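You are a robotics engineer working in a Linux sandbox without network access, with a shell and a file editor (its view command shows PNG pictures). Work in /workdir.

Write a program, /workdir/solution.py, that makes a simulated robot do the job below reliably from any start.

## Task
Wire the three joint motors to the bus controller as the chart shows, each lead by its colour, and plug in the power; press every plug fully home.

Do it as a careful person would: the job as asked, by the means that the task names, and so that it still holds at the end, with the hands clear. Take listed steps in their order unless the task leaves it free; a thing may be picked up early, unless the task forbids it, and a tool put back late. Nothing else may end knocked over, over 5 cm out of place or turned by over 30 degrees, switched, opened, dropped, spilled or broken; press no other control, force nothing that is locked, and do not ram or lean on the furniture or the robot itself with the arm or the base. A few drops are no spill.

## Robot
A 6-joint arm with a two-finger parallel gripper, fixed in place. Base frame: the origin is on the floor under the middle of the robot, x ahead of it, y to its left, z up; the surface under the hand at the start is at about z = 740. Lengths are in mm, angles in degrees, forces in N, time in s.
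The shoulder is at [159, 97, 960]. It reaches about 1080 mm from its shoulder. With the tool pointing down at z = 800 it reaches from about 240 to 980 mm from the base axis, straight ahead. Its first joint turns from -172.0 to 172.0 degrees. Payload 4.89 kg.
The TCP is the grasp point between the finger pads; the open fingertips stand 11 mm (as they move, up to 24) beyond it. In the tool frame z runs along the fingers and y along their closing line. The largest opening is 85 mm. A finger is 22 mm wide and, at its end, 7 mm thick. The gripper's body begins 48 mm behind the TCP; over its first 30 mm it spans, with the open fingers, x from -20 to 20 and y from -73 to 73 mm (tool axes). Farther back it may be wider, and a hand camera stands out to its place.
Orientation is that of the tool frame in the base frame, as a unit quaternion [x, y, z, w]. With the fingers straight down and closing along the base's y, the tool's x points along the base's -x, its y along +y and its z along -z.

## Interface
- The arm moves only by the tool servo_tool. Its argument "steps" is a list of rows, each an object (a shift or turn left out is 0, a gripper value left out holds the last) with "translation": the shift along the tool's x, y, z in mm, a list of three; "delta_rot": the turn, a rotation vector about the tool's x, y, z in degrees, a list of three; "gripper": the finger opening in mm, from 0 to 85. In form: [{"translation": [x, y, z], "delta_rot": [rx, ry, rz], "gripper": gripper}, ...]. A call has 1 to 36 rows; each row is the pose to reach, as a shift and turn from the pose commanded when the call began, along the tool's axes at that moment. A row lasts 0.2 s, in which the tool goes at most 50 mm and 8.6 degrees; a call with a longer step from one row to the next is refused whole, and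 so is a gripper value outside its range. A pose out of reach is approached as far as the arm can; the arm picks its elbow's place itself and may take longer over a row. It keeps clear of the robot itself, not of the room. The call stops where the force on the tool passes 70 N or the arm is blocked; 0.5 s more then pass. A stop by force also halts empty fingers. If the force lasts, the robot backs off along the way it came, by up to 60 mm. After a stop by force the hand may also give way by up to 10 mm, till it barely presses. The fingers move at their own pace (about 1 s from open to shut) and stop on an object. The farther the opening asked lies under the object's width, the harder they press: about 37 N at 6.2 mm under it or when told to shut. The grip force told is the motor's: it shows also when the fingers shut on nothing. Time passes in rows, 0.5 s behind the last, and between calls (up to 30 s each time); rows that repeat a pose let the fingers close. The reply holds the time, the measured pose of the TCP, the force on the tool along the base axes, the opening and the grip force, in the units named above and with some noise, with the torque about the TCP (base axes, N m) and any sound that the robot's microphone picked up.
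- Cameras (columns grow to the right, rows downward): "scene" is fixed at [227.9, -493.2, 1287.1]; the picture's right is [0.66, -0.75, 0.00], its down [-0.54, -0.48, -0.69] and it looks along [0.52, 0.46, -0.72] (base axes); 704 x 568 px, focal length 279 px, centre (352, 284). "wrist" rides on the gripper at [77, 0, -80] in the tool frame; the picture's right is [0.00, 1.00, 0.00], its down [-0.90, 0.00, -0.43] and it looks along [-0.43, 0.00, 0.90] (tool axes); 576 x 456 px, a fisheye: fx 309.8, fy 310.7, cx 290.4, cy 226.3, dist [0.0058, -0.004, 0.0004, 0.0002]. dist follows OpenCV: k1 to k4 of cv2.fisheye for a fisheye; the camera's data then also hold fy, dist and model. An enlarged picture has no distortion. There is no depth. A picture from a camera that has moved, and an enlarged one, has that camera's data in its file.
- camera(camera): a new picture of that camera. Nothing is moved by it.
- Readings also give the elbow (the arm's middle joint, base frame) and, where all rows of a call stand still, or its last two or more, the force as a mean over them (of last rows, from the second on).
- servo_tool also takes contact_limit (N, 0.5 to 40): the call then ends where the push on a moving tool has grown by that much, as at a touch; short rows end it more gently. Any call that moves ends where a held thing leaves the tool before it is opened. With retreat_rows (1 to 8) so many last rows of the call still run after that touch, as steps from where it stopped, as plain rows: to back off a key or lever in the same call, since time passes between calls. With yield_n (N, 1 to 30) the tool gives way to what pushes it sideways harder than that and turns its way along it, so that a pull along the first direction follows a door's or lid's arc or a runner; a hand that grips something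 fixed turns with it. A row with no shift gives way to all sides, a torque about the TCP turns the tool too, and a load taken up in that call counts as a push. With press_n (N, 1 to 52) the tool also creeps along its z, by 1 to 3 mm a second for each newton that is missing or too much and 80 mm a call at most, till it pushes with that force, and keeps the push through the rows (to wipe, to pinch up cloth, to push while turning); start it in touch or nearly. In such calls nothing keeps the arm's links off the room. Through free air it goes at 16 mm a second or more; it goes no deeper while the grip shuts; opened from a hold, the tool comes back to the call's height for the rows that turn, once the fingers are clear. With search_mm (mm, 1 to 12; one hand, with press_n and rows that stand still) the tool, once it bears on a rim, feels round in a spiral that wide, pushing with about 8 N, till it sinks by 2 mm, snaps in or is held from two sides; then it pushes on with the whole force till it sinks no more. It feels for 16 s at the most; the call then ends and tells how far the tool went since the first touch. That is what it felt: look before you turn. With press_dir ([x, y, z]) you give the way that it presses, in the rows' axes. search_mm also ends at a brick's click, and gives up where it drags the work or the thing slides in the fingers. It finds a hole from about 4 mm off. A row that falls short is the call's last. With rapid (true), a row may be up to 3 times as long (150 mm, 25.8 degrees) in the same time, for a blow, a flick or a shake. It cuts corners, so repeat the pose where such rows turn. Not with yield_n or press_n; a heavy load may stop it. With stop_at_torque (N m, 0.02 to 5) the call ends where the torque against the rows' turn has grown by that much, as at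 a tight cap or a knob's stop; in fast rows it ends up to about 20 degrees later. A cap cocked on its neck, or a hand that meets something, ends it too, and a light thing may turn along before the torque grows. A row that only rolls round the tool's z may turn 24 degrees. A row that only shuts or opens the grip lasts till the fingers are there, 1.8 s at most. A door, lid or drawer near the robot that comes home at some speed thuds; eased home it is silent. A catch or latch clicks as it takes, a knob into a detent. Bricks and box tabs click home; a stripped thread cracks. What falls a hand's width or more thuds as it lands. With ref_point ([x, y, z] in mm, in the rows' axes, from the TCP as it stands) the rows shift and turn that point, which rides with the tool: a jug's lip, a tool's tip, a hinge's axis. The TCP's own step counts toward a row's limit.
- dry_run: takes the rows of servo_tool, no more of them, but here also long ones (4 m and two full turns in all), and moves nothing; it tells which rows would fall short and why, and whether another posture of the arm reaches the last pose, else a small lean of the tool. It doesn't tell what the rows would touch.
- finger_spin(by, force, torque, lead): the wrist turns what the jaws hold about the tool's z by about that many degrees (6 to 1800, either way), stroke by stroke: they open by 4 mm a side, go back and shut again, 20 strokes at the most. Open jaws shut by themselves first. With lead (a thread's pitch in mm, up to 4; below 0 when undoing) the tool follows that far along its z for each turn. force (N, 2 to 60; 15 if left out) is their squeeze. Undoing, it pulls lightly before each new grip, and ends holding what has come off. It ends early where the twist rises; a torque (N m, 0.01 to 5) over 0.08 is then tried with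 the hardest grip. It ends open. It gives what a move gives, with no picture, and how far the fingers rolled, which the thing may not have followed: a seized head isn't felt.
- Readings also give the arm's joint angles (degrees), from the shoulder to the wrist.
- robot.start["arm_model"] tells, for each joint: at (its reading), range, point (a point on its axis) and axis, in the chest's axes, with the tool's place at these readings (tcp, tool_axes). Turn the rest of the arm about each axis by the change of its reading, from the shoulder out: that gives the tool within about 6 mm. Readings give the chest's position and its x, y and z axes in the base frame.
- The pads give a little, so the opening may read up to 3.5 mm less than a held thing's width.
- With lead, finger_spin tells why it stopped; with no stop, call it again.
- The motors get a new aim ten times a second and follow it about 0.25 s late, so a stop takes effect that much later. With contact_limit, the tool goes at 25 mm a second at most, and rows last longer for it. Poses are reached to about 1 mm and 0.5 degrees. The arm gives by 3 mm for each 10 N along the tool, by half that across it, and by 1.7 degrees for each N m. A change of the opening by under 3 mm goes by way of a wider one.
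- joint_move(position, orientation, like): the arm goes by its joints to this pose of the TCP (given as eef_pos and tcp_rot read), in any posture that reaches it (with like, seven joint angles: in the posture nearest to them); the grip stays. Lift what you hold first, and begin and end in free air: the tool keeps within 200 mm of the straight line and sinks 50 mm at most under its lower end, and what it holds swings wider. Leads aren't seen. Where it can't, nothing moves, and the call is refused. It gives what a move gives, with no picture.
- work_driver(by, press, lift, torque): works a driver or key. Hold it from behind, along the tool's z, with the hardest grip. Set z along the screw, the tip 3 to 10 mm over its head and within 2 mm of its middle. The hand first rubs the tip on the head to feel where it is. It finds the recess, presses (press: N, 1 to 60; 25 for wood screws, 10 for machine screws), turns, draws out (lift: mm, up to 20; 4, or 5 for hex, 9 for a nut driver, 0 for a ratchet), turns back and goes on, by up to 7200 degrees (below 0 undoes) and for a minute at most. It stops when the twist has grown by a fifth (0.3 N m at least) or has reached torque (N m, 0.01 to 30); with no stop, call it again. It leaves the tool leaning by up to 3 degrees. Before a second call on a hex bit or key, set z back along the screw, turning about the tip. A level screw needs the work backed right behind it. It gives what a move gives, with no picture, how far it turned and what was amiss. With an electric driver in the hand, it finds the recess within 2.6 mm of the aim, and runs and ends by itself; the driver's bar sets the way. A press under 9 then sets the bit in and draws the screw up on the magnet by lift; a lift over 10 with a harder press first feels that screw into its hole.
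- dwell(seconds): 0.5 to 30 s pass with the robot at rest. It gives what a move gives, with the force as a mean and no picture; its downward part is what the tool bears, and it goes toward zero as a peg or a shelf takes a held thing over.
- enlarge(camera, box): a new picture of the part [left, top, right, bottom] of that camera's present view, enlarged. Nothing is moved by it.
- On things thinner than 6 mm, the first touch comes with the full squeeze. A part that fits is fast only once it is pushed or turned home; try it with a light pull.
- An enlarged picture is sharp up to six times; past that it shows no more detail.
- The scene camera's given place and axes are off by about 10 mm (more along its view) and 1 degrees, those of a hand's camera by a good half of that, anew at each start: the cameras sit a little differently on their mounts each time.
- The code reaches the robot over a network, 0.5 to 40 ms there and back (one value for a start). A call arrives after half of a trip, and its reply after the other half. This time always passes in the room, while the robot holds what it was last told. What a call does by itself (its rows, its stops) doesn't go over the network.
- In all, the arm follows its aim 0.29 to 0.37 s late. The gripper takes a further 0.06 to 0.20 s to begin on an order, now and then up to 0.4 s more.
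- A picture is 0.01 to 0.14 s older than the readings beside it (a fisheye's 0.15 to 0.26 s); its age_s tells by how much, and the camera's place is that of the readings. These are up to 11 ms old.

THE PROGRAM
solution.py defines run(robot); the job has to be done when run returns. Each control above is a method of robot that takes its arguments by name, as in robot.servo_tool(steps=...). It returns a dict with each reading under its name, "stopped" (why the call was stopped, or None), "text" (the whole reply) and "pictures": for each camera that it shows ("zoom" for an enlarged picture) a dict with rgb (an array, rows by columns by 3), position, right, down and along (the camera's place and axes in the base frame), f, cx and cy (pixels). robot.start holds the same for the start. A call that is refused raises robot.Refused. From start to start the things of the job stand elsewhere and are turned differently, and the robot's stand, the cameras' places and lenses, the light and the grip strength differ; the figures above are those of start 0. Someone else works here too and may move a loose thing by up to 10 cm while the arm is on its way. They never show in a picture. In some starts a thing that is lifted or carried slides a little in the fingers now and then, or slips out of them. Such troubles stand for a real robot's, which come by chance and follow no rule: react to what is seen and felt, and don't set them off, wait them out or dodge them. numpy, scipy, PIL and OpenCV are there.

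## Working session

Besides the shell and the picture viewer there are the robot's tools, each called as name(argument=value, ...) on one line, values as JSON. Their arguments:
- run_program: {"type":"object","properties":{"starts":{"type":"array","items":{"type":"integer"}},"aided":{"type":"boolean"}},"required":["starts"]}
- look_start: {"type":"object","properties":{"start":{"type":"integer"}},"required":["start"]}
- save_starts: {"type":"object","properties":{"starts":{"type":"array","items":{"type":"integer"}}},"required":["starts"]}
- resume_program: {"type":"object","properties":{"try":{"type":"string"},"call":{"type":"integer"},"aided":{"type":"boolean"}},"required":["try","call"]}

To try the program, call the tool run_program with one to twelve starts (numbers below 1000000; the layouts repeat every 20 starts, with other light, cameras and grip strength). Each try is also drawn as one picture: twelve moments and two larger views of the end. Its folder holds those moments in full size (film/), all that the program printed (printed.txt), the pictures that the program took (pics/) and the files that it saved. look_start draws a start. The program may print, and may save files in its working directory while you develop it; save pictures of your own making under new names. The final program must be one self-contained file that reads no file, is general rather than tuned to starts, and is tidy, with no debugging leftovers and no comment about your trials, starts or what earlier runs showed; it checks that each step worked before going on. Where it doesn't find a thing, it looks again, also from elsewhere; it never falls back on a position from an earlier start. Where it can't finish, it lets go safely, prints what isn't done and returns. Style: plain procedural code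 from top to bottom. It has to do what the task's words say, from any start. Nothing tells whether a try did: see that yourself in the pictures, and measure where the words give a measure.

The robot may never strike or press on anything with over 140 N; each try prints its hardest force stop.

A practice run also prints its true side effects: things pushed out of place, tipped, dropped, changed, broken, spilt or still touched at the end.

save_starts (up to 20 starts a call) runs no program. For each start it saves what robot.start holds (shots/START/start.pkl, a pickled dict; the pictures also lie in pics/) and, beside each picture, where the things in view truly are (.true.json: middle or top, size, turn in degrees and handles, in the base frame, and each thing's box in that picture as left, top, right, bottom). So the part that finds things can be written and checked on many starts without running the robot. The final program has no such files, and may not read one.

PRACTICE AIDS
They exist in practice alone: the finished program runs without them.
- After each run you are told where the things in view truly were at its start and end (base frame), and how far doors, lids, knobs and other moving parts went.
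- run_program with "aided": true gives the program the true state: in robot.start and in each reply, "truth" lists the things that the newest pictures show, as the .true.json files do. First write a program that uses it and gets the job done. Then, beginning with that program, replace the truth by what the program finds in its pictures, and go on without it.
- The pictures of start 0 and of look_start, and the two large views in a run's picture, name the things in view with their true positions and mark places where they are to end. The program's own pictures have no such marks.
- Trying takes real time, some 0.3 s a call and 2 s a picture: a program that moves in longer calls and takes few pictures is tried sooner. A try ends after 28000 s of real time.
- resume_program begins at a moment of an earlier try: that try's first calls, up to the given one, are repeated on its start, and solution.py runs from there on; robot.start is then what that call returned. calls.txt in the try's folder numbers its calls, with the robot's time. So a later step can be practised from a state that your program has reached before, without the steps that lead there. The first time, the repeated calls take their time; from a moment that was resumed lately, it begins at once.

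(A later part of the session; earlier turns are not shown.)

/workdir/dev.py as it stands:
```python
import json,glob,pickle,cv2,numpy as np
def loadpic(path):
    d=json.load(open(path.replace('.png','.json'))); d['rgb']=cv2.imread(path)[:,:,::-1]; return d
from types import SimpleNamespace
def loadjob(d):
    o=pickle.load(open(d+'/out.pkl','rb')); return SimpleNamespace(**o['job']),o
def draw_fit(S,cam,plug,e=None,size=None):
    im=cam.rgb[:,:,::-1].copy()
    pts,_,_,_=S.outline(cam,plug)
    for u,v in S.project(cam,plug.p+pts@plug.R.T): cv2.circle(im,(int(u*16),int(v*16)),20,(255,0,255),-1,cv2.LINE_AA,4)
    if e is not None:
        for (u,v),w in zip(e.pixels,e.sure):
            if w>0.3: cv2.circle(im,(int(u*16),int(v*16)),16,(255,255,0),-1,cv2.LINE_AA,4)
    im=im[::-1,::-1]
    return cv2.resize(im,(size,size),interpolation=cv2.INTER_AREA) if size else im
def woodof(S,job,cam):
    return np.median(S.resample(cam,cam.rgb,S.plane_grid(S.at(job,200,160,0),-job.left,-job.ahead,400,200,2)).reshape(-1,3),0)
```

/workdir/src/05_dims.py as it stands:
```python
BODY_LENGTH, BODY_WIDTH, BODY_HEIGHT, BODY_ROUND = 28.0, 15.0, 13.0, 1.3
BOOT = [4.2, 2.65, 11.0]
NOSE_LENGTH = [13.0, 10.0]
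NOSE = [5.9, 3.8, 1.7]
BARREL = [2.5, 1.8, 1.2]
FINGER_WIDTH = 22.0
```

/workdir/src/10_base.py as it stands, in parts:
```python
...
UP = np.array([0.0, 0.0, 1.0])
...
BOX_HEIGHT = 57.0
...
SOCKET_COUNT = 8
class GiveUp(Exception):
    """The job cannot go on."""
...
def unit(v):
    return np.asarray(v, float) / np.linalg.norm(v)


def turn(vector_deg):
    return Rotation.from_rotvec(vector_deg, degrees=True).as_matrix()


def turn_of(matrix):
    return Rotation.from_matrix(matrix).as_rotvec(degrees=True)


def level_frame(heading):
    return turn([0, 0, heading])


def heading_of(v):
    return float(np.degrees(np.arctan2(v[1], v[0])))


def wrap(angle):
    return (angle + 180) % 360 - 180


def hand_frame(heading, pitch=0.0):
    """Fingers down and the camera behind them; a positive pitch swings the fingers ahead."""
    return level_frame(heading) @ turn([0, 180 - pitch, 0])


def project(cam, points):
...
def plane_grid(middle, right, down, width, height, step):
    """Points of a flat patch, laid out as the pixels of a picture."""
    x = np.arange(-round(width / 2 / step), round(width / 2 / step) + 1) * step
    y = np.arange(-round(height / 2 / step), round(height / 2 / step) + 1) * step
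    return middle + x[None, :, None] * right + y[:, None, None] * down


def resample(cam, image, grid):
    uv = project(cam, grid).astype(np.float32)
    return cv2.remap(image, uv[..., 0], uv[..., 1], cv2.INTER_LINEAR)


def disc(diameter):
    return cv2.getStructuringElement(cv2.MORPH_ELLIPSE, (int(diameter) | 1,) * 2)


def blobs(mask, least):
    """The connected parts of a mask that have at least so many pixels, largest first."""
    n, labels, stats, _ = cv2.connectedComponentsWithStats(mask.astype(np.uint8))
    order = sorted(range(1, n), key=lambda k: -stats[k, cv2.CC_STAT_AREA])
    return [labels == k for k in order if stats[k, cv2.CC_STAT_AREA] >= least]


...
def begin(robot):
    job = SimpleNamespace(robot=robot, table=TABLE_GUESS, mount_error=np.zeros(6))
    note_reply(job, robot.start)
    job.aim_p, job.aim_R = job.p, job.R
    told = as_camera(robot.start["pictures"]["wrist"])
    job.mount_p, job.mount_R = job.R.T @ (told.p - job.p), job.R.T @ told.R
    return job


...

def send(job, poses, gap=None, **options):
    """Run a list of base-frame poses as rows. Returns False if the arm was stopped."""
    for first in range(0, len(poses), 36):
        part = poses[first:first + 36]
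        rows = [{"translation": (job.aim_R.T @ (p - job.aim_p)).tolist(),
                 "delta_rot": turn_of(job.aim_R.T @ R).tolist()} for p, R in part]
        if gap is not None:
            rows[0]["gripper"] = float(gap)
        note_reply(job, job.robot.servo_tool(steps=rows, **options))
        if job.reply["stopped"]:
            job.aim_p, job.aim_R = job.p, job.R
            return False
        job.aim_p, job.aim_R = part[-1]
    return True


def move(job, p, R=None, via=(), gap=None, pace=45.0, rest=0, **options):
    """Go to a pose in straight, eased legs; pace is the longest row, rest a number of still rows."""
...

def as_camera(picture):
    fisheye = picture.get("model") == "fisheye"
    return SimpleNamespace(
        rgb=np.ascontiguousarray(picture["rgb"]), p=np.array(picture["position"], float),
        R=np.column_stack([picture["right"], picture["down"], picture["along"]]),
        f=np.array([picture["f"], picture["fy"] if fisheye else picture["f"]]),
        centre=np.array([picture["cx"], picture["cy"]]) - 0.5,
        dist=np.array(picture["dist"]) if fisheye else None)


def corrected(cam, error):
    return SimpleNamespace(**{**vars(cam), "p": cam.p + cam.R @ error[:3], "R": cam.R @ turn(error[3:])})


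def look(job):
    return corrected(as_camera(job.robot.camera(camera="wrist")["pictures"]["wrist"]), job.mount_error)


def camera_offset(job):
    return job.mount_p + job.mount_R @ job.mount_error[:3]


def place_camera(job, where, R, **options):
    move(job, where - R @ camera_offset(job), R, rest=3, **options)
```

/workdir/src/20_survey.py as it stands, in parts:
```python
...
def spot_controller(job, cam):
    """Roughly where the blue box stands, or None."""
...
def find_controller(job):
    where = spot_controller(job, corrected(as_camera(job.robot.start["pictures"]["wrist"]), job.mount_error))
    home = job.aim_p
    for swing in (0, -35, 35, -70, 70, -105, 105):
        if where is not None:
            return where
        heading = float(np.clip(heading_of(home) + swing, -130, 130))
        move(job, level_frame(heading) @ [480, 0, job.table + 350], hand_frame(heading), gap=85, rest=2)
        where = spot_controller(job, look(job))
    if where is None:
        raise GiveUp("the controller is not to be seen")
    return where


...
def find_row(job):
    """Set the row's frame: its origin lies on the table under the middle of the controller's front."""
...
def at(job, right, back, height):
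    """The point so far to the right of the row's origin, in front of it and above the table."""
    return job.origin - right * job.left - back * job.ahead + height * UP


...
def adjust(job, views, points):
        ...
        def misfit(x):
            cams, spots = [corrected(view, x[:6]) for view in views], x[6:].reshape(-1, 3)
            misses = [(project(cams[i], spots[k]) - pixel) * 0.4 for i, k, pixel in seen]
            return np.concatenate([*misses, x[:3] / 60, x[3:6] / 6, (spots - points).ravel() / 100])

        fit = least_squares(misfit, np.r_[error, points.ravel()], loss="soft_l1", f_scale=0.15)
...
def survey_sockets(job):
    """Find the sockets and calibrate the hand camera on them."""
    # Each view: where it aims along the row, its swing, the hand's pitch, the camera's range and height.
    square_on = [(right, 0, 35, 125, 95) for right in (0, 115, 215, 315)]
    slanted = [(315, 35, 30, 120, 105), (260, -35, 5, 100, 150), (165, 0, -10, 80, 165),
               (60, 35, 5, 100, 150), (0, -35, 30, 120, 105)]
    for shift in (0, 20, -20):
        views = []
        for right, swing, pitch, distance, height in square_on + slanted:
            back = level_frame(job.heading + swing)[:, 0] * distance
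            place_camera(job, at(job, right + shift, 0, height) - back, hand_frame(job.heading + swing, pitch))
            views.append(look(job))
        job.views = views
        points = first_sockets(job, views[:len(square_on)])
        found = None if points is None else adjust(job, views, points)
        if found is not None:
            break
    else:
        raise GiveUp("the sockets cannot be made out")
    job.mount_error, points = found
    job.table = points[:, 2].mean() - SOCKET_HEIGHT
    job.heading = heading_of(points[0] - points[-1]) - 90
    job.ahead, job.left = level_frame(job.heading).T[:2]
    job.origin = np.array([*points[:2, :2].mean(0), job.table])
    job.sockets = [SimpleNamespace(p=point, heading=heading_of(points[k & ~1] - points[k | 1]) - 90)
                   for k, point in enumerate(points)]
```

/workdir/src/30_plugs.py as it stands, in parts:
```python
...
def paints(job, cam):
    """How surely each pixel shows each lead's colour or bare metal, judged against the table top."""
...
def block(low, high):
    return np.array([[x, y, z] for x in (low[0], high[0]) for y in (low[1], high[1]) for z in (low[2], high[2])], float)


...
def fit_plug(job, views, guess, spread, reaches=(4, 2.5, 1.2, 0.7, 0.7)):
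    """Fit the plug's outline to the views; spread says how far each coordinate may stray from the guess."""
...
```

```bash
cd /workdir; python3 - <<'E'
s=open('src/10_base.py').read()
s=s.replace('''        if job.reply["stopped"]:
            job.aim_p, job.aim_R = job.p, job.R
            return False
''','''        if job.reply["stopped"]:
            job.aim_p, job.aim_R = aim_after_stop(job, part)
            return False
''')
s=s.replace('''def send(job''','''def aim_after_stop(job, poses):
    """After a touch the commanded pose stays on the way, level with the tool; else it is the tool's own."""
    way = poses[-1][0] - job.aim_p
    if "commanded pose now lies" in job.reply["stopped"] and np.linalg.norm(way) > 0.1:
        return job.aim_p + unit(way) * ((job.p - job.aim_p) @ unit(way)), poses[-1][1]
    return job.p, job.R


def send(job''')
s=s.replace('''def as_camera''','''def creep(job, p, R, steps):
    """Go the last bit in short steps, learning on the way how far the arm stands from its aim."""
    start = job.aim_p
    for k in range(1, steps + 1):
        if not move(job, start + (p - start) * k / steps, R, pace=4, contact_limit=6):
            return False
        job.aim_p = job.aim_p + 0.4 * (job.p - job.aim_p)
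        job.aim_R = job.aim_R @ turn(0.4 * turn_of(job.aim_R.T @ job.R))
    return True


def set_fingers(job, gap):
    send(job, [(job.aim_p, job.aim_R)], gap)


def as_camera''')
s=s.replace('''def camera_offset''','''def look_closely(job, point, radius):
    """An enlarged picture of what lies within the radius round a point."""
    wrist = SimpleNamespace(**{**vars(job.wrist), "p": job.p + job.R @ job.mount_p, "R": job.R @ job.mount_R})
    wrist = corrected(wrist, job.mount_error)
    half = radius * wrist.f[0] / np.linalg.norm(point - wrist.p)
    size = np.array(wrist.rgb.shape[1::-1])
    middle = np.clip(project(wrist, point), half, size - half)
    box = [int(v) for v in (*(middle - half), *(middle + half))]
    return corrected(as_camera(job.robot.enlarge(camera="wrist", box=box)["pictures"]["zoom"]), job.mount_error)


def camera_offset''')
s=s.replace('''    told = as_camera(robot.start["pictures"]["wrist"])
    job.mount_p, job.mount_R = job.R.T @ (told.p - job.p), job.R.T @ told.R
''','''    job.wrist = as_camera(robot.start["pictures"]["wrist"])
    job.mount_p, job.mount_R = job.R.T @ (job.wrist.p - job.p), job.R.T @ job.wrist.R
''')
open('src/10_base.py','w').write(s)
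s=open('src/20_survey.py').read()
s=s.replace('''spot_controller(job, corrected(as_camera(job.robot.start["pictures"]["wrist"]), job.mount_error))''','spot_controller(job, job.wrist)')
s=s.replace('''            return np.concatenate([*misses, x[:3] / 60, x[3:6] / 6, (spots - points).ravel() / 100])
''','''            skew = np.cross(spots[0::2] - spots[1::2], unit(spots[0] - spots[-1]))
            return np.concatenate([*misses, skew.ravel(), x[:3] / 60, x[3:6] / 6, (spots - points).ravel() / 100])
''')
s=s.replace('''    job.sockets = [SimpleNamespace(p=point, heading=heading_of(points[k & ~1] - points[k | 1]) - 90)
                   for k, point in enumerate(points)]
''','''    job.sockets = points
    cam = corrected(views[len(square_on) + 2], job.mount_error)
    bare = plane_grid(at(job, 165, 70, 0), -job.left, -job.ahead, 240, 100, 2)
    job.wood = np.median(resample(cam, cam.rgb, bare).reshape(-1, 3), axis=0)
''')
open('src/20_survey.py','w').write(s)
E
cat > src/35_chart.py <<'E'

# ---------------------------------------------------------------- the chart

def chart_terminals(dark):
    """The straight row of black squares in the diagram, from left to right, or None."""
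    depth = cv2.distanceTransform(dark.astype(np.uint8), cv2.DIST_L2, 5)
    for least in (4.0, 5.0, 3.2, 6.0):
        spots = np.array([np.argwhere(part).mean(0)[::-1] for part in blobs(depth > least, 1) if part.sum() < 300])
        for a in spots:
            for b in spots[spots[:, 0] > a[0] + 200]:
                across = unit(b - a)[::-1] * [-1, 1]
                line = spots[(abs((spots - a) @ across) < 4) & (spots[:, 0] >= a[0]) & (spots[:, 0] <= b[0])]
                line = line[line[:, 0].argsort()]
                gaps = np.diff(line[:, 0])
                if len(line) == SOCKET_COUNT + 1 and gaps.max() < 2.8 * gaps.min():
                    return line
    return None


def wiring_in(job, cam):
    """Which two sockets each lead joins, by the diagram; its first square is the supply itself."""
    sight = unit(at(job, 165, -300, 150) - cam.p)
    grid = plane_grid(cam.p + 400 * sight, -job.left, np.cross(job.left, sight), 620, 420, 0.6)
    paint = {name: resample(cam, layer, grid) for name, layer in paints(job, cam).items()}
    shade = resample(cam, cv2.cvtColor(cam.rgb, cv2.COLOR_RGB2GRAY), grid).astype(np.float32)
    squares = chart_terminals(shade < 0.45 * cv2.dilate(shade, np.ones((31, 31), np.uint8)))
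    if squares is None:
        return None
    wiring = {}
    for k, (u, v) in enumerate(squares.round().astype(int)):
        pitch = np.diff(squares[:, 0])[max(k - 2, 0):k + 2].min()
        below = np.s_[v + int(0.3 * pitch):v + int(0.6 * pitch), u - int(0.3 * pitch):u + int(0.3 * pitch)]
        shares = {colour: paint[colour][below].mean() for colour in LEAD_COLOURS}
        colour = max(shares, key=shares.get)
        if k > 1 and shares[colour] > 0.08:
            wiring.setdefault(colour, []).append(k - 1)
    return wiring if all(len(wiring.get(colour, ())) == 2 for colour in LEAD_COLOURS) else None


def read_chart(job):
    for right, back, height in ((165, 70, 260), (240, 110, 280), (90, 110, 280), (165, 150, 320)):
        place_camera(job, at(job, right, back, height), hand_frame(job.heading, 55))
        wiring = wiring_in(job, look(job))
        if wiring is not None:
            return wiring
    raise GiveUp("the chart cannot be read")

E
cat >> src/05_dims.py <<'E'
FINGER_REACH = 24.0
LEAD_COLOURS = ("orange", "yellow", "green")
E
cat > src/40_loose.py <<'E'

# ---------------------------------------------------------------- finding loose plugs

def plug_at(colour, p, R, held=False):
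    return SimpleNamespace(colour=colour, p=np.asarray(p, float), R=R, held=held)


def home_pose(job, colour, socket):
    return plug_at(colour, job.sockets[socket] - BODY_LENGTH / 2 * job.ahead, level_frame(job.heading))


def in_row(job, points):
    """Points as (to the right, in front, above the table) of the row's origin."""
    return (np.asarray(points) - job.origin) @ np.column_stack([-job.left, -job.ahead, UP])


def open_view(job, cam):
    """1 where the picture shows neither the boxes, nor a seated plug, nor the open fingers."""
    mask = np.ones(cam.rgb.shape[:2], np.float32)
    solids = [np.array([at(job, *corner) for corner in block([right, -110, 0], [right + 20, 1, BOX_HEIGHT + 2])])
              for right in range(-160, 380, 20)]
    for socket, colour in job.seated.items():
        plug = home_pose(job, colour, socket)
        solids.append(plug.p + block([-20, -9.5, -8], [15, 9.5, 8.5]) @ plug.R.T)
    if cam.dist is not None:
        solids += [job.p + block([-14, side * 41, -30], [14, side * 75, 14]) @ job.R.T for side in (1, -1)]
    for solid in solids:
        cv2.fillConvexPoly(mask, cv2.convexHull(project(cam, solid).clip(-4000, 4000).round().astype(np.int32)), 0)
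    return mask


def plug_scores(own, metal):
    """For each point of a plan view (1 mm a pixel), how well a plug fits there, and its best direction."""
    x, y = np.meshgrid(np.arange(-32, 33.0), np.arange(-32, 33.0))
    best, direction = np.full(own.shape, -9.0, np.float32), np.zeros(own.shape)
    for angle in range(0, 360, 10):
        c, s = np.cos(np.radians(angle)), np.sin(np.radians(angle))
        ahead, aside = x * c + y * s, abs(y * c - x * s)

        def zone(first, last, inner, outer):
            area = (ahead >= first) & (ahead <= last) & (aside >= inner) & (aside <= outer)
            return (area / area.sum()).astype(np.float32)

        painted = (0.8 * zone(-13, 13, 0, 6.5) + 0.2 * zone(-30, -16, 0, 2) - 0.35 * zone(-13, 13, 11, 14)
                   - 0.3 * zone(18, 26, 0, 5) - 0.2 * zone(-28, -18, 6, 9))
        score = cv2.filter2D(own, -1, painted) + cv2.filter2D(metal, -1, 0.15 * zone(17, 24, 0, 4))
        direction[score > best] = angle
        best = np.maximum(best, score)
    return best, direction


def loose_plugs(job, colours, stations):
    """Look down from the stations; returns the likely loose plugs of each colour, best first, and plan views."""
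    grid = plane_grid(at(job, 185, 160, 8), -job.left, -job.ahead, 760, 340, 1.0)
    found, plans = {colour: [] for colour in colours}, []
    for right, back in stations:
        place_camera(job, at(job, right, back, 290), hand_frame(job.heading, -6), gap=85)
        cam = look(job)
        free = open_view(job, cam)
        plan = {name: resample(cam, layer * free, grid) for name, layer in paints(job, cam).items()}
        plans.append((cam, plan))
        for colour in colours:
            scores, direction = plug_scores(plan[colour], plan["metal"])
            peaks = (scores == cv2.dilate(scores, disc(25))) & (scores > 0.42)
            for p, angle, score in zip(grid[peaks], direction[peaks], scores[peaks]):
                plug = plug_at(colour, p - 1.5 * UP, level_frame(job.heading - 90 - angle))
                plug.score = score - np.linalg.norm((p - cam.p)[:2]) / 1500
                plug.cam, plug.plan, plug.grid = cam, plan, grid
                found[colour].append(plug)
    for colour, plugs in found.items():
        plugs.sort(key=lambda plug: -plug.score)
        found[colour] = [a for k, a in enumerate(plugs) if all(np.linalg.norm(a.p - b.p) > 14 for b in plugs[:k])]
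    return found


def pose_in(job, views, guess):
    """The plug's pose in close views, trying flat, raised, tilted and rolled starts; None if it is not there."""
    lifts = [unit(guess.cam.p - guess.p) * rise for rise in (0, 8, 20, 35)] if hasattr(guess, "cam") else [np.zeros(3)]
    starts = [(lift, (roll, pitch, 0)) for lift in lifts for roll, pitch in ((0, 0), (90, 0), (0, 25), (0, -25), (40, 0), (-40, 0))]
    best = None
    for lift, spin in starts:
        start = plug_at(guess.colour, guess.p + lift, guess.R @ turn([0, spin[1], 0]) @ turn([spin[0], 0, 0]))
        plug = fit_plug(job, views, start, np.array([10, 10, 5, 15, 15, 30]), (6, 4, 2.5, 1.2, 0.7))
        if best is None or plug.support > best.support:
            best = plug
        if best.support > 0.8:
            break
    return best if best.support > 0.35 else None


def inspect(job, guess):
    """Three close views of a loose plug and its pose in them."""
    heading = job.heading + np.clip(wrap(heading_of(guess.R[:, 0]) - job.heading), -45, 45)
    frame, views = level_frame(heading), []
    for offset in ([0, 0, 195], [-55, 55, 175], [-55, -55, 175]):
        place_camera(job, guess.p + frame @ offset, hand_frame(heading), gap=85)
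        views.append(look_closely(job, guess.p - 8 * guess.R[:, 0], 58))
    return pose_in(job, views, guess), views

E
cat > src/50_work.py <<'E'

# ---------------------------------------------------------------- picking up and plugging in

def grab(job, plug):
    heading = heading_of(plug.R[:, 0])
    R = hand_frame(heading)
    tips = max(plug.p[2] - 4, job.table + 2.5)
    p = plug.p - 2 * level_frame(heading)[:, 0]
    p[2] = tips + FINGER_REACH
    move(job, p + 60 * UP, R, gap=23)
    move(job, p + 24 * UP, R, pace=20, contact_limit=6)
    creep(job, p + 14 * UP, R, 2)
    move(job, p, R, pace=5, contact_limit=5)
    print("  down", ((job.p - p) @ level_frame(heading)).round(1), job.reply["stopped"])
    set_fingers(job, 0)
    print("  gap", job.gap)
    if not 13.8 < job.gap < 15.8:
        return None
    offset = (plug.p - job.p) @ job.R * [1, 0, 1]
    pitch = -np.degrees(np.arcsin(plug.R[2, 0]))
    return SimpleNamespace(colour=plug.colour, p=offset, R=turn([0, 180 + pitch, 0]))


def hand_pose_for(hold, p, R):
    """Where the hand must be to put the held plug at this pose."""
    hand = R @ hold.R.T
    return p - hand @ hold.p, hand


def see_hold(job, hold):
    """Measure how the plug sits in the fingers now."""
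    guess = plug_at(hold.colour, job.p + job.R @ hold.p, job.R @ hold.R, held=True)
    cam = look_closely(job, guess.p, 30)
    plug = fit_plug(job, [cam], guess, np.array([5, 0.4, 2, 0.5, 5, 0.5]), (2.5, 1.2, 0.7, 0.7))
    print("  hold", ((plug.p - guess.p) @ guess.R).round(2), turn_of(guess.R.T @ plug.R).round(1), round(plug.support, 2))
    job.log.append(("hold", cam, guess, plug, job.p, job.R, job.gap))
    return SimpleNamespace(colour=hold.colour, p=(plug.p - job.p) @ job.R, R=job.R.T @ plug.R)


def insert(job, hold, socket):
    home = home_pose(job, hold.colour, socket)
    nose = NOSE_LENGTH[hold.colour == "black"]
    p, R = hand_pose_for(hold, home.p - (nose + 14) * job.ahead, home.R)
    lifted = np.array([*job.aim_p[:2], p[2] + 26])
    if not (move(job, lifted, pace=15) and move(job, p + 26 * UP, R, pace=25) and move(job, p, R, pace=12, rest=2, contact_limit=6)):
        print("  carry stopped", job.reply["stopped"])
        return False
    hold = see_hold(job, hold)
    p, R = hand_pose_for(hold, home.p, home.R)
    creep(job, p - (nose + 2.5) * job.ahead, R, 4)

    def report(word):
        print("  ", word, ((job.p - p) @ home.R).round(1), (job.force @ home.R).round(1), job.gap, [line for line in job.reply["text"].split("\n")[6:] if not line.startswith(("joint", "elbow", "chest", "finger"))])

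    report("before")
    move(job, p + 1 * job.ahead, R, pace=2, contact_limit=15, rest=2)
    report("pushed")
    if (p - job.p) @ job.ahead > nose - 4:
        move(job, p - (nose + 8) * job.ahead, R, pace=5)
        return False
    for _ in range(8):
        move(job, job.aim_p + 1.5 * job.ahead, R, pace=2, rest=2)
        report("more")
        if -job.force @ job.ahead > 22:
            break
    see_hold(job, hold)
    move(job, job.aim_p + job.ahead * ((job.p - job.aim_p) @ job.ahead + 0.5), R, pace=3)
    report("relaxed")
    return True


def let_go(job):
    set_fingers(job, 22)
    move(job, job.aim_p + 45 * UP, pace=15)


def run(robot):
    job = begin(robot)
    job.log, job.seated = [], {}
    try:
        find_row(job)
        survey_sockets(job)
        print("mount", job.mount_error.round(1), "table", round(job.table, 2), job.wood)
        wiring = read_chart(job)
        print(wiring)
        for colour, sockets in [*wiring.items(), ("black", [0])]:
            for attempt in range(5):
                free = [k for k in sockets if k not in job.seated]
                if not free:
                    break
                plugs = loose_plugs(job, [colour], [(70, 170), (290, 170)])[colour][:len(free)]
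                print(colour, [(in_row(job, q.p).round(), round(wrap(heading_of(q.R[:, 0]) - job.heading)), round(float(q.score), 2)) for q in plugs])
                if not plugs:
                    continue
                plugs.sort(key=lambda q: in_row(job, q.p)[0])
                plug, views = inspect(job, plugs[0])
                job.log.append(("inspect", views, plugs[0], plug))
                if plug is None:
                    continue
                print("  pose", in_row(job, plug.p).round(1), turn_of(level_frame(job.heading).T @ plug.R).round(1), round(plug.support, 2))
                hold = grab(job, plug)
                if hold is not None and insert(job, hold, free[0]):
                    job.seated[free[0]] = colour
                let_go(job)
        loose_plugs(job, [], [(70, 170), (290, 170)])
    except GiveUp as trouble:
        print("Not done:", trouble)
    import pickle
    d = dict(vars(job)); d.pop("robot"); d.pop("fit", None)
    pickle.dump({"job": d}, open("out.pkl", "wb"))
E
cat > mk.sh <<'E'
cd /workdir; cat src/10_base.py src/05_dims.py src/20_survey.py src/30_plugs.py src/35_chart.py src/40_loose.py src/50_work.py > solution.py; python3 -m py_compile solution.py
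E
sh mk.sh; python3 - <<'E'
import solution as S
from solution import *
from dev import *
import time
for d in ['runs/007_start9','runs/007_start10','runs/008_start1','runs/008_start11','runs/008_start18']:
    job,o=loadjob(d); job.wood=woodof(S,job,o['over'][0]); job.seated={}
    print(wiring_in(job,o['chart']))
    it=iter(o['over']); S.place_camera=lambda *a,**k:None
    def lk(job):
        c=next(it); job.R=c.R@job.mount_R.T; job.p=c.p-job.R@camera_offset(job); return c
    S.look=lk; t=time.time()
    f=loose_plugs(job,LEAD_COLOURS+('black',),[(0,0),(0,0)])
    T=[t for t in o['truth40']+o['truth260'] if 'plug' in t['name']]
    for c,ps in f.items():
        print(' ',c,[(round(float(q.score),2),round(min(np.linalg.norm(q.p-t['centre']) for t in T)),round(wrap(heading_of(q.R[:,0])-90-min(T,key=lambda t:np.linalg.norm(q.p-t['centre']))['yaw']))) for q in ps],end='')
    print(round(time.time()-t,1))
E
```

```text
None
  orange [(1.08, 2, -3), (1.06, 3, -3), (0.41, 88, 177), (0.4, 69, 7), (0.39, 98, -172), (0.32, 131, 125), (0.3, 45, 177), (0.28, 48, -163)]  yellow [(1.08, 2, -2), (1.07, 2, 5), (0.46, 50, -175), (0.45, 94, 175), (0.44, 79, 165), (0.43, 106, 178), (0.43, 91, -172), (0.41, 47, 168), (0.38, 139, 118), (0.38, 58, -2)]  green [(1.07, 2, 3), (1.05, 2, 3), (0.41, 134, -137), (0.41, 102, -177), (0.41, 123, 153), (0.41, 121, 53), (0.4, 104, 173), (0.39, 86, 13), (0.37, 48, 173), (0.36, 49, 163), (0.33, 84, -177)]  black [(0.81, 4, -2), (0.73, 186, -62), (0.73, 205, -62), (0.72, 198, -82), (0.71, 171, -72), (0.66, 189, -62), (0.63, 193, 108), (0.59, 179, -82), (0.59, 207, 105), (0.52, 183, -82), (0.34, 67, -172), (0.33, 66, 8)]42.1
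{'orange': [1, 4], 'yellow': [2, 5], 'green': [3, 6]}
  orange [(1.05, 1, -5), (1.04, 1, 5), (0.39, 47, 23), (0.34, 30, -166), (0.34, 51, 174), (0.32, 76, -77), (0.3, 74, 113), (0.27, 29, -167)]  yellow [(1.11, 2, 3), (1.08, 1, -6), (0.48, 118, -167), (0.48, 92, 173), (0.45, 104, 174), (0.44, 46, -167), (0.43, 51, -166), (0.39, 141, 103)]  green [(1.12, 1, 0), (1.07, 2, 0), (0.5, 140, -110), (0.49, 124, 150), (0.42, 46, -170), (0.41, 135, -130), (0.4, 46, -170), (0.39, 106, 170), (0.38, 108, -170), (0.37, 77, 170)]  black [(0.82, 4, 4), (0.82, 176, 73), (0.81, 183, -96), (0.78, 157, -70), (0.67, 137, -90), (0.66, 164, 90), (0.65, 160, 93), (0.62, 133, -80), (0.38, 68, -166), (0.38, 67, 14), (0.29, 113, 54), (0.29, 91, 164), (0.21, 51, -176)]39.3
None
  orange [(1.08, 3, 3), (1.04, 3, -7), (0.55, 22, 3), (0.42, 60, -163), (0.41, 109, 127), (0.38, 30, -173), (0.37, 96, -63), (0.3, 53, -167), (0.3, 68, -177)]  yellow [(1.07, 2, 4), (1.06, 3, -3), (0.52, 117, 173), (0.48, 85, -17), (0.46, 132, -103), (0.44, 103, 167), (0.44, 56, -176), (0.41, 61, -173), (0.39, 47, -173)]  green [(1.06, 3, -5), (0.92, 3, -5), (0.4, 105, -175), (0.38, 123, 55), (0.38, 46, -175), (0.37, 135, -135), (0.36, 82, -175), (0.36, 101, 175), (0.34, 50, 165), (0.31, 92, 175)]  black [(0.96, 1, 2), (0.8, 191, -93), (0.75, 207, -93), (0.71, 213, -83), (0.68, 217, -73), (0.64, 216, 63), (0.63, 200, 83), (0.61, 211, 97), (0.58, 186, 107)]37.0
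None
  orange [(1.07, 3, -4), (1.0, 2, 6), (0.35, 90, 176), (0.34, 74, 6), (0.33, 126, -144), (0.32, 52, -164), (0.31, 86, -174)]  yellow [(1.1, 2, 4), (1.07, 2, 4), (0.55, 120, 152), (0.5, 141, -106), (0.47, 98, -178), (0.46, 102, -176), (0.45, 45, 174), (0.44, 49, -166), (0.42, 125, -146)]  green [(1.11, 5, 2), (1.04, 3, -8), (0.49, 143, 112), (0.47, 111, -168), (0.46, 125, -148), (0.41, 115, 162), (0.32, 48, 162), (0.32, 48, 172), (0.25, 130, -68)]  black [(0.91, 2, 3), (0.8, 152, -96), (0.77, 160, -88), (0.65, 169, 76), (0.63, 149, 74), (0.4, 8, -14), (0.37, 25, -164), (0.35, 43, -154), (0.33, 34, 36)]38.2
None
  orange [(1.06, 1, 0), (0.94, 1, 0), (0.37, 78, -170), (0.37, 47, -170), (0.36, 100, 180), (0.35, 105, -174), (0.34, 77, 156), (0.3, 65, -170), (0.22, 51, -170), (0.2, 127, -80), (0.2, 136, 110)]  yellow [(1.05, 1, 4), (1.03, 2, 4), (0.64, 26, 4), (0.51, 132, 100), (0.51, 118, 80), (0.49, 75, 180), (0.48, 131, -76), (0.47, 48, -166), (0.46, 119, -56), (0.45, 94, -176), (0.45, 53, -166), (0.38, 66, 174)]  green [(1.02, 2, -2), (0.63, 4, -2), (0.56, 19, -12), (0.38, 144, 108), (0.38, 136, -132), (0.38, 99, 178), (0.36, 128, 148), (0.35, 48, -172), (0.35, 78, -12), (0.35, 97, 178), (0.27, 51, 168)]  black [(0.7, 204, -66), (0.46, 173, -136), (0.43, 4, 16)]38.7
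```

```bash
cd /workdir && ls && wc -l src/*.py && cat mk.sh && cat src/10_base.py src/05_dims.py src/20_survey.py
```

```text
__pycache__
cal0.py
cal1.py
cal2.py
dev.py
dev_collect.py
dev_x.py
explore1.py
explore2.py
explore3.py
explore4.py
lib.py
mk.sh
mont.py
pics
runs
shots
solution.py
src
start0
t_dims.py
t_fit.py
t_sock.py
tmp
    8 src/05_dims.py
  212 src/10_base.py
  168 src/20_survey.py
  135 src/30_plugs.py
   47 src/35_chart.py
   99 src/40_loose.py
  110 src/50_work.py
  779 total
cd /workdir; cat src/10_base.py src/05_dims.py src/20_survey.py src/30_plugs.py src/35_chart.py src/40_loose.py src/50_work.py > solution.py; python3 -m py_compile solution.py
"""Wire the joint motors to the bus controller as the chart shows, then plug in the power.

Lengths are in mm, angles in degrees, forces in N. The frame of a plug or a socket has
x along the way it goes in, y to the left and z up.
"""
from types import SimpleNamespace

import cv2
import numpy as np
from scipy.ndimage import map_coordinates
from scipy.optimize import least_squares
from scipy.spatial.transform import Rotation

UP = np.array([0.0, 0.0, 1.0])
TABLE_GUESS = 740.0
BOX_HEIGHT = 57.0
SOCKET_HEIGHT = 42.0
SOCKET_COUNT = 8


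class GiveUp(Exception):
    """The job cannot go on."""


# ---------------------------------------------------------------- geometry

def unit(v):
    return np.asarray(v, float) / np.linalg.norm(v)


def turn(vector_deg):
    return Rotation.from_rotvec(vector_deg, degrees=True).as_matrix()


def turn_of(matrix):
    return Rotation.from_matrix(matrix).as_rotvec(degrees=True)


def level_frame(heading):
    return turn([0, 0, heading])


def heading_of(v):
    return float(np.degrees(np.arctan2(v[1], v[0])))


def wrap(angle):
    return (angle + 180) % 360 - 180


def hand_frame(heading, pitch=0.0):
    """Fingers down and the camera behind them; a positive pitch swings the fingers ahead."""
    return level_frame(heading) @ turn([0, 180 - pitch, 0])


def project(cam, points):
    q = (np.asarray(points, float) - cam.p) @ cam.R
    r = np.hypot(q[..., 0], q[..., 1]) + 1e-9
    if cam.dist is None:
        scale = 1 / np.maximum(q[..., 2], 1e-3)
    else:
        angle = np.arctan2(r, q[..., 2])
        scale = angle * np.polyval([*cam.dist[::-1], 1], angle ** 2) / r
    return q[..., :2] * scale[..., None] * cam.f + cam.centre


def ray(cam, pixel):
    xy = (np.asarray(pixel, float) - cam.centre) / cam.f
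    if cam.dist is None:
        return cam.R @ unit([*xy, 1])
    bent = angle = np.linalg.norm(xy) + 1e-9
    for _ in range(4):
        angle = bent / np.polyval([*cam.dist[::-1], 1], angle ** 2)
    return cam.R @ [*(xy * np.sin(angle) / bent), np.cos(angle)]


def on_level(cam, pixel, z):
    d = ray(cam, pixel)
    return cam.p + d * (z - cam.p[2]) / min(d[2], -1e-3)


def plane_grid(middle, right, down, width, height, step):
    """Points of a flat patch, laid out as the pixels of a picture."""
    x = np.arange(-round(width / 2 / step), round(width / 2 / step) + 1) * step
    y = np.arange(-round(height / 2 / step), round(height / 2 / step) + 1) * step
    return middle + x[None, :, None] * right + y[:, None, None] * down


def resample(cam, image, grid):
    uv = project(cam, grid).astype(np.float32)
    return cv2.remap(image, uv[..., 0], uv[..., 1], cv2.INTER_LINEAR)


def disc(diameter):
    return cv2.getStructuringElement(cv2.MORPH_ELLIPSE, (int(diameter) | 1,) * 2)


def blobs(mask, least):
    """The connected parts of a mask that have at least so many pixels, largest first."""
    n, labels, stats, _ = cv2.connectedComponentsWithStats(mask.astype(np.uint8))
    order = sorted(range(1, n), key=lambda k: -stats[k, cv2.CC_STAT_AREA])
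    return [labels == k for k in order if stats[k, cv2.CC_STAT_AREA] >= least]


# ---------------------------------------------------------------- arm and hand camera

def begin(robot):
    job = SimpleNamespace(robot=robot, table=TABLE_GUESS, mount_error=np.zeros(6))
    note_reply(job, robot.start)
    job.aim_p, job.aim_R = job.p, job.R
    job.wrist = as_camera(robot.start["pictures"]["wrist"])
    job.mount_p, job.mount_R = job.R.T @ (job.wrist.p - job.p), job.R.T @ job.wrist.R
    return job


def note_reply(job, reply):
    job.reply = reply
    job.p = np.array(reply["eef_pos"], float)
    job.R = Rotation.from_quat(reply["tcp_rot"]).as_matrix()
    job.gap = reply["finger_gap"]
    job.force = np.array(reply.get("mean force", reply["wrist_force"]), float)


def aim_after_stop(job, poses):
    """After a touch the commanded pose stays on the way, level with the tool; else it is the tool's own."""
    way = poses[-1][0] - job.aim_p
    if "commanded pose now lies" in job.reply["stopped"] and np.linalg.norm(way) > 0.1:
        return job.aim_p + unit(way) * ((job.p - job.aim_p) @ unit(way)), poses[-1][1]
    return job.p, job.R


def send(job, poses, gap=None, **options):
    """Run a list of base-frame poses as rows. Returns False if the arm was stopped."""
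    for first in range(0, len(poses), 36):
        part = poses[first:first + 36]
        rows = [{"translation": (job.aim_R.T @ (p - job.aim_p)).tolist(),
                 "delta_rot": turn_of(job.aim_R.T @ R).tolist()} for p, R in part]
        if gap is not None:
            rows[0]["gripper"] = float(gap)
        note_reply(job, job.robot.servo_tool(steps=rows, **options))
        if job.reply["stopped"]:
            job.aim_p, job.aim_R = aim_after_stop(job, part)
            return False
        job.aim_p, job.aim_R = part[-1]
    return True


def move(job, p, R=None, via=(), gap=None, pace=45.0, rest=0, **options):
    """Go to a pose in straight, eased legs; pace is the longest row, rest a number of still rows."""
    R = job.aim_R if R is None else R
    poses, p0, R0 = [], job.aim_p, job.aim_R
    for p1, R1 in [*via, (np.asarray(p, float), R)]:
        spin = turn_of(R0.T @ R1)
        n = int(np.ceil(1.5 * max(np.linalg.norm(p1 - p0) / pace, np.linalg.norm(spin) / 8.4, 0.1)))
        for t in np.arange(1, n + 1) / n:
            t = t * t * (3 - 2 * t)
            poses.append((p0 + (p1 - p0) * t, R0 @ turn(spin * t)))
        p0, R0 = p1, R1
    return send(job, poses + poses[-1:] * rest, gap, **options)


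def creep(job, p, R, steps):
    """Go the last bit in short steps, learning on the way how far the arm stands from its aim."""
    start = job.aim_p
    for k in range(1, steps + 1):
        if not move(job, start + (p - start) * k / steps, R, pace=4, contact_limit=6):
            return False
        job.aim_p = job.aim_p + 0.4 * (job.p - job.aim_p)
        job.aim_R = job.aim_R @ turn(0.4 * turn_of(job.aim_R.T @ job.R))
    return True


def set_fingers(job, gap):
    send(job, [(job.aim_p, job.aim_R)], gap)


def as_camera(picture):
    fisheye = picture.get("model") == "fisheye"
    return SimpleNamespace(
        rgb=np.ascontiguousarray(picture["rgb"]), p=np.array(picture["position"], float),
        R=np.column_stack([picture["right"], picture["down"], picture["along"]]),
        f=np.array([picture["f"], picture["fy"] if fisheye else picture["f"]]),
        centre=np.array([picture["cx"], picture["cy"]]) - 0.5,
        dist=np.array(picture["dist"]) if fisheye else None)


def corrected(cam, error):
    return SimpleNamespace(**{**vars(cam), "p": cam.p + cam.R @ error[:3], "R": cam.R @ turn(error[3:])})


def look(job):
    return corrected(as_camera(job.robot.camera(camera="wrist")["pictures"]["wrist"]), job.mount_error)


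def look_closely(job, point, radius):
    """An enlarged picture of what lies within the radius round a point."""
    wrist = SimpleNamespace(**{**vars(job.wrist), "p": job.p + job.R @ job.mount_p, "R": job.R @ job.mount_R})
    wrist = corrected(wrist, job.mount_error)
    half = radius * wrist.f[0] / np.linalg.norm(point - wrist.p)
    size = np.array(wrist.rgb.shape[1::-1])
    middle = np.clip(project(wrist, point), half, size - half)
    box = [int(v) for v in (*(middle - half), *(middle + half))]
    return corrected(as_camera(job.robot.enlarge(camera="wrist", box=box)["pictures"]["zoom"]), job.mount_error)


def camera_offset(job):
    return job.mount_p + job.mount_R @ job.mount_error[:3]


def place_camera(job, where, R, **options):
    move(job, where - R @ camera_offset(job), R, rest=3, **options)

BODY_LENGTH, BODY_WIDTH, BODY_HEIGHT, BODY_ROUND = 28.0, 15.0, 13.0, 1.3
BOOT = [4.2, 2.65, 11.0]
NOSE_LENGTH = [13.0, 10.0]
NOSE = [5.9, 3.8, 1.7]
BARREL = [2.5, 1.8, 1.2]
FINGER_WIDTH = 22.0
FINGER_REACH = 24.0
LEAD_COLOURS = ("orange", "yellow", "green")

# ---------------------------------------------------------------- the row of boxes and its sockets

def blue_mask(rgb):
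    r, g, b = cv2.split(cv2.GaussianBlur(rgb, (0, 0), 0.8).astype(np.float32))
    mask = (b > 1.45 * r + 4) & (b > 1.2 * g)
    return cv2.morphologyEx(mask.astype(np.uint8), cv2.MORPH_CLOSE, disc(7))


def spot_controller(job, cam):
    """Roughly where the blue box stands, or None."""
    for blob in blobs(blue_mask(cam.rgb), 25):
        pixel = np.argwhere(blob).mean(0)[::-1]
        where = on_level(cam, pixel, job.table + 0.7 * BOX_HEIGHT)
        area = blob.sum() * (np.linalg.norm(where - cam.p) / cam.f[0]) ** 2
        if 500 < area < 14000 and 250 < np.hypot(*where[:2]) < 1050:
            return where
    return None


def find_controller(job):
    where = spot_controller(job, job.wrist)
    home = job.aim_p
    for swing in (0, -35, 35, -70, 70, -105, 105):
        if where is not None:
            return where
        heading = float(np.clip(heading_of(home) + swing, -130, 130))
        move(job, level_frame(heading) @ [480, 0, job.table + 350], hand_frame(heading), gap=85, rest=2)
        where = spot_controller(job, look(job))
    if where is None:
        raise GiveUp("the controller is not to be seen")
    return where


def measure_row(job, cam, near):
    """The middle of the controller's top and the heading of the row, from a view above it."""
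    top = np.array([*near[:2], job.table + BOX_HEIGHT])
    grid = plane_grid(top, np.array([1, 0, 0]), np.array([0, 1, 0]), 220, 220, 0.5)
    parts = blobs(resample(cam, blue_mask(cam.rgb), grid), 4000)
    if not parts:
        return None
    top[:2], (width, depth), angle = cv2.minAreaRect(grid[parts[0]][:, :2].astype(np.float32))
    across = angle + 90 * (width > depth)
    return top, wrap(across + 180 * (abs(wrap(across - heading_of(top))) > 90))


def find_row(job):
    """Set the row's frame: its origin lies on the table under the middle of the controller's front."""
    where = find_controller(job)
    heading = heading_of(where)
    for back, height in ((20, 380), (0, 260)):
        ahead = level_frame(heading)[:, 0]
        place_camera(job, np.array([*where[:2], job.table + height]) - back * ahead, hand_frame(heading, -8), gap=85)
        found = measure_row(job, look(job), where)
        if found is None:
            raise GiveUp("the controller cannot be measured")
        where, heading = found
    job.heading = heading
    job.ahead, job.left = level_frame(heading).T[:2]
    job.origin = np.array([*where[:2], job.table]) - 34 * job.ahead


def at(job, right, back, height):
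    """The point so far to the right of the row's origin, in front of it and above the table."""
    return job.origin - right * job.left - back * job.ahead + height * UP


def rim_scores(cam, middle, left, width, height, is_round, step):
    """How much each point of an upright patch looks like the middle of a socket's bright rim."""
    x, y, _ = plane_grid(np.zeros(3), np.array([1, 0, 0]), np.array([0, 1, 0]), 20, 15, step).transpose(2, 0, 1)
    off = np.hypot(x, y) - 3.55 if is_round else np.maximum(abs(x) - 6.8, abs(y) - 4.9)
    rim = np.exp(-(off / 0.6) ** 2).astype(np.float32)
    grid = plane_grid(middle, -left, -UP, width + 20, height + 15, step)
    red = cv2.GaussianBlur(resample(cam, cam.rgb[..., 0].astype(np.float32), grid), (0, 0), 0.15 / step)
    ridges = np.sqrt(cv2.morphologyEx(red, cv2.MORPH_TOPHAT, disc(2.4 / step)) + 4)
    scores = cv2.matchTemplate(ridges, rim, cv2.TM_CCOEFF_NORMED)
    return scores, grid[rim.shape[0] // 2:, rim.shape[1] // 2:][:scores.shape[0], :scores.shape[1]]


def match_rim(cam, guess, left, is_round, reach):
    """The pixel at the middle of the rim near the guess, or None."""
    sight = unit(guess - cam.p)
    scores, grid = max((rim_scores(cam, guess + depth * sight, left, 2 * reach, 2 * reach, is_round, 0.2)
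                        for depth in ((-8, 0, 8) if reach > 5 else (0,))), key=lambda tried: tried[0].max())
    y, x = np.unravel_index(scores.argmax(), scores.shape)
    if scores[y, x] < 0.72 or not (0 < y < scores.shape[0] - 1 and 0 < x < scores.shape[1] - 1):
        return None
    dx, dy = (0.5 * (a - c) / (a - 2 * b + c) for a, b, c in (scores[y, x - 1:x + 2], scores[y - 1:y + 2, x]))
    return project(cam, grid[y, x] - 0.2 * (dx * left + dy * UP))


def first_sockets(job, views):
    """Rough places of the sockets from left to right: the round one, then the square ones."""
    def rims_on_plane(back):
        found = []
        for cam in views:
            middle = at(job, (job.origin - cam.p) @ job.left, back, SOCKET_HEIGHT)
            scores, grid = rim_scores(cam, middle, job.left, 190, 34, False, 0.25)
            peaks = (scores == cv2.dilate(scores, np.ones((61, 61), np.uint8))) & (scores > 0.66)
            found += zip(scores[peaks], grid[peaks])
        return found

    best = max((rims_on_plane(back) for back in range(-16, 17, 4)), key=lambda found: sum(s - 0.6 for s, _ in found))
    hits = sorted((p for _, p in best), key=lambda p: -p @ job.left)
    breaks = np.flatnonzero(np.diff([-p @ job.left for p in hits]) > 14) + 1
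    if len(breaks) != SOCKET_COUNT - 2:
        return None
    squares = [group.mean(0) for group in np.split(np.array(hits), breaks)]
    return np.array([squares[0] + 42 * job.left, *squares])


def adjust(job, views, points):
    """Fit the sockets' places and the error of the camera's mount to all views at once."""
    error = np.zeros(6)
    for reach in (14, 5, 2):
        seen = []
        for i, view in enumerate(views):
            cam = corrected(view, error)
            for k, point in enumerate(points):
                if np.linalg.norm(point - cam.p) < 260 and unit(point - cam.p) @ job.ahead > 0.4:
                    pixel = match_rim(cam, point, job.left, k == 0, reach)
                    if pixel is not None:
                        seen.append((i, k, pixel))

        def misfit(x):
            cams, spots = [corrected(view, x[:6]) for view in views], x[6:].reshape(-1, 3)
            misses = [(project(cams[i], spots[k]) - pixel) * 0.4 for i, k, pixel in seen]
            skew = np.cross(spots[0::2] - spots[1::2], unit(spots[0] - spots[-1]))
            return np.concatenate([*misses, skew.ravel(), x[:3] / 60, x[3:6] / 6, (spots - points).ravel() / 100])

        fit = least_squares(misfit, np.r_[error, points.ravel()], loss="soft_l1", f_scale=0.15)
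        error, points = fit.x[:6], fit.x[6:].reshape(-1, 3)
    job.fit = fit; job.seen = seen
    sightings = np.bincount([k for _, k, _ in seen], minlength=len(points))
    if len(seen) < 26 or sightings.min() < 2 or np.median(abs(fit.fun[:2 * len(seen)])) > 0.15:
        return None
    return error, points


def survey_sockets(job):
    """Find the sockets and calibrate the hand camera on them."""
    # Each view: where it aims along the row, its swing, the hand's pitch, the camera's range and height.
    square_on = [(right, 0, 35, 125, 95) for right in (0, 115, 215, 315)]
    slanted = [(315, 35, 30, 120, 105), (260, -35, 5, 100, 150), (165, 0, -10, 80, 165),
               (60, 35, 5, 100, 150), (0, -35, 30, 120, 105)]
    for shift in (0, 20, -20):
        views = []
        for right, swing, pitch, distance, height in square_on + slanted:
            back = level_frame(job.heading + swing)[:, 0] * distance
            place_camera(job, at(job, right + shift, 0, height) - back, hand_frame(job.heading + swing, pitch))
            views.append(look(job))
        job.views = views
        points = first_sockets(job, views[:len(square_on)])
        found = None if points is None else adjust(job, views, points)
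        if found is not None:
            break
    else:
        raise GiveUp("the sockets cannot be made out")
    job.mount_error, points = found
    job.table = points[:, 2].mean() - SOCKET_HEIGHT
    job.heading = heading_of(points[0] - points[-1]) - 90
    job.ahead, job.left = level_frame(job.heading).T[:2]
    job.origin = np.array([*points[:2, :2].mean(0), job.table])
    job.sockets = points
    cam = corrected(views[len(square_on) + 2], job.mount_error)
    bare = plane_grid(at(job, 165, 70, 0), -job.left, -job.ahead, 240, 100, 2)
    job.wood = np.median(resample(cam, cam.rgb, bare).reshape(-1, 3), axis=0)
```

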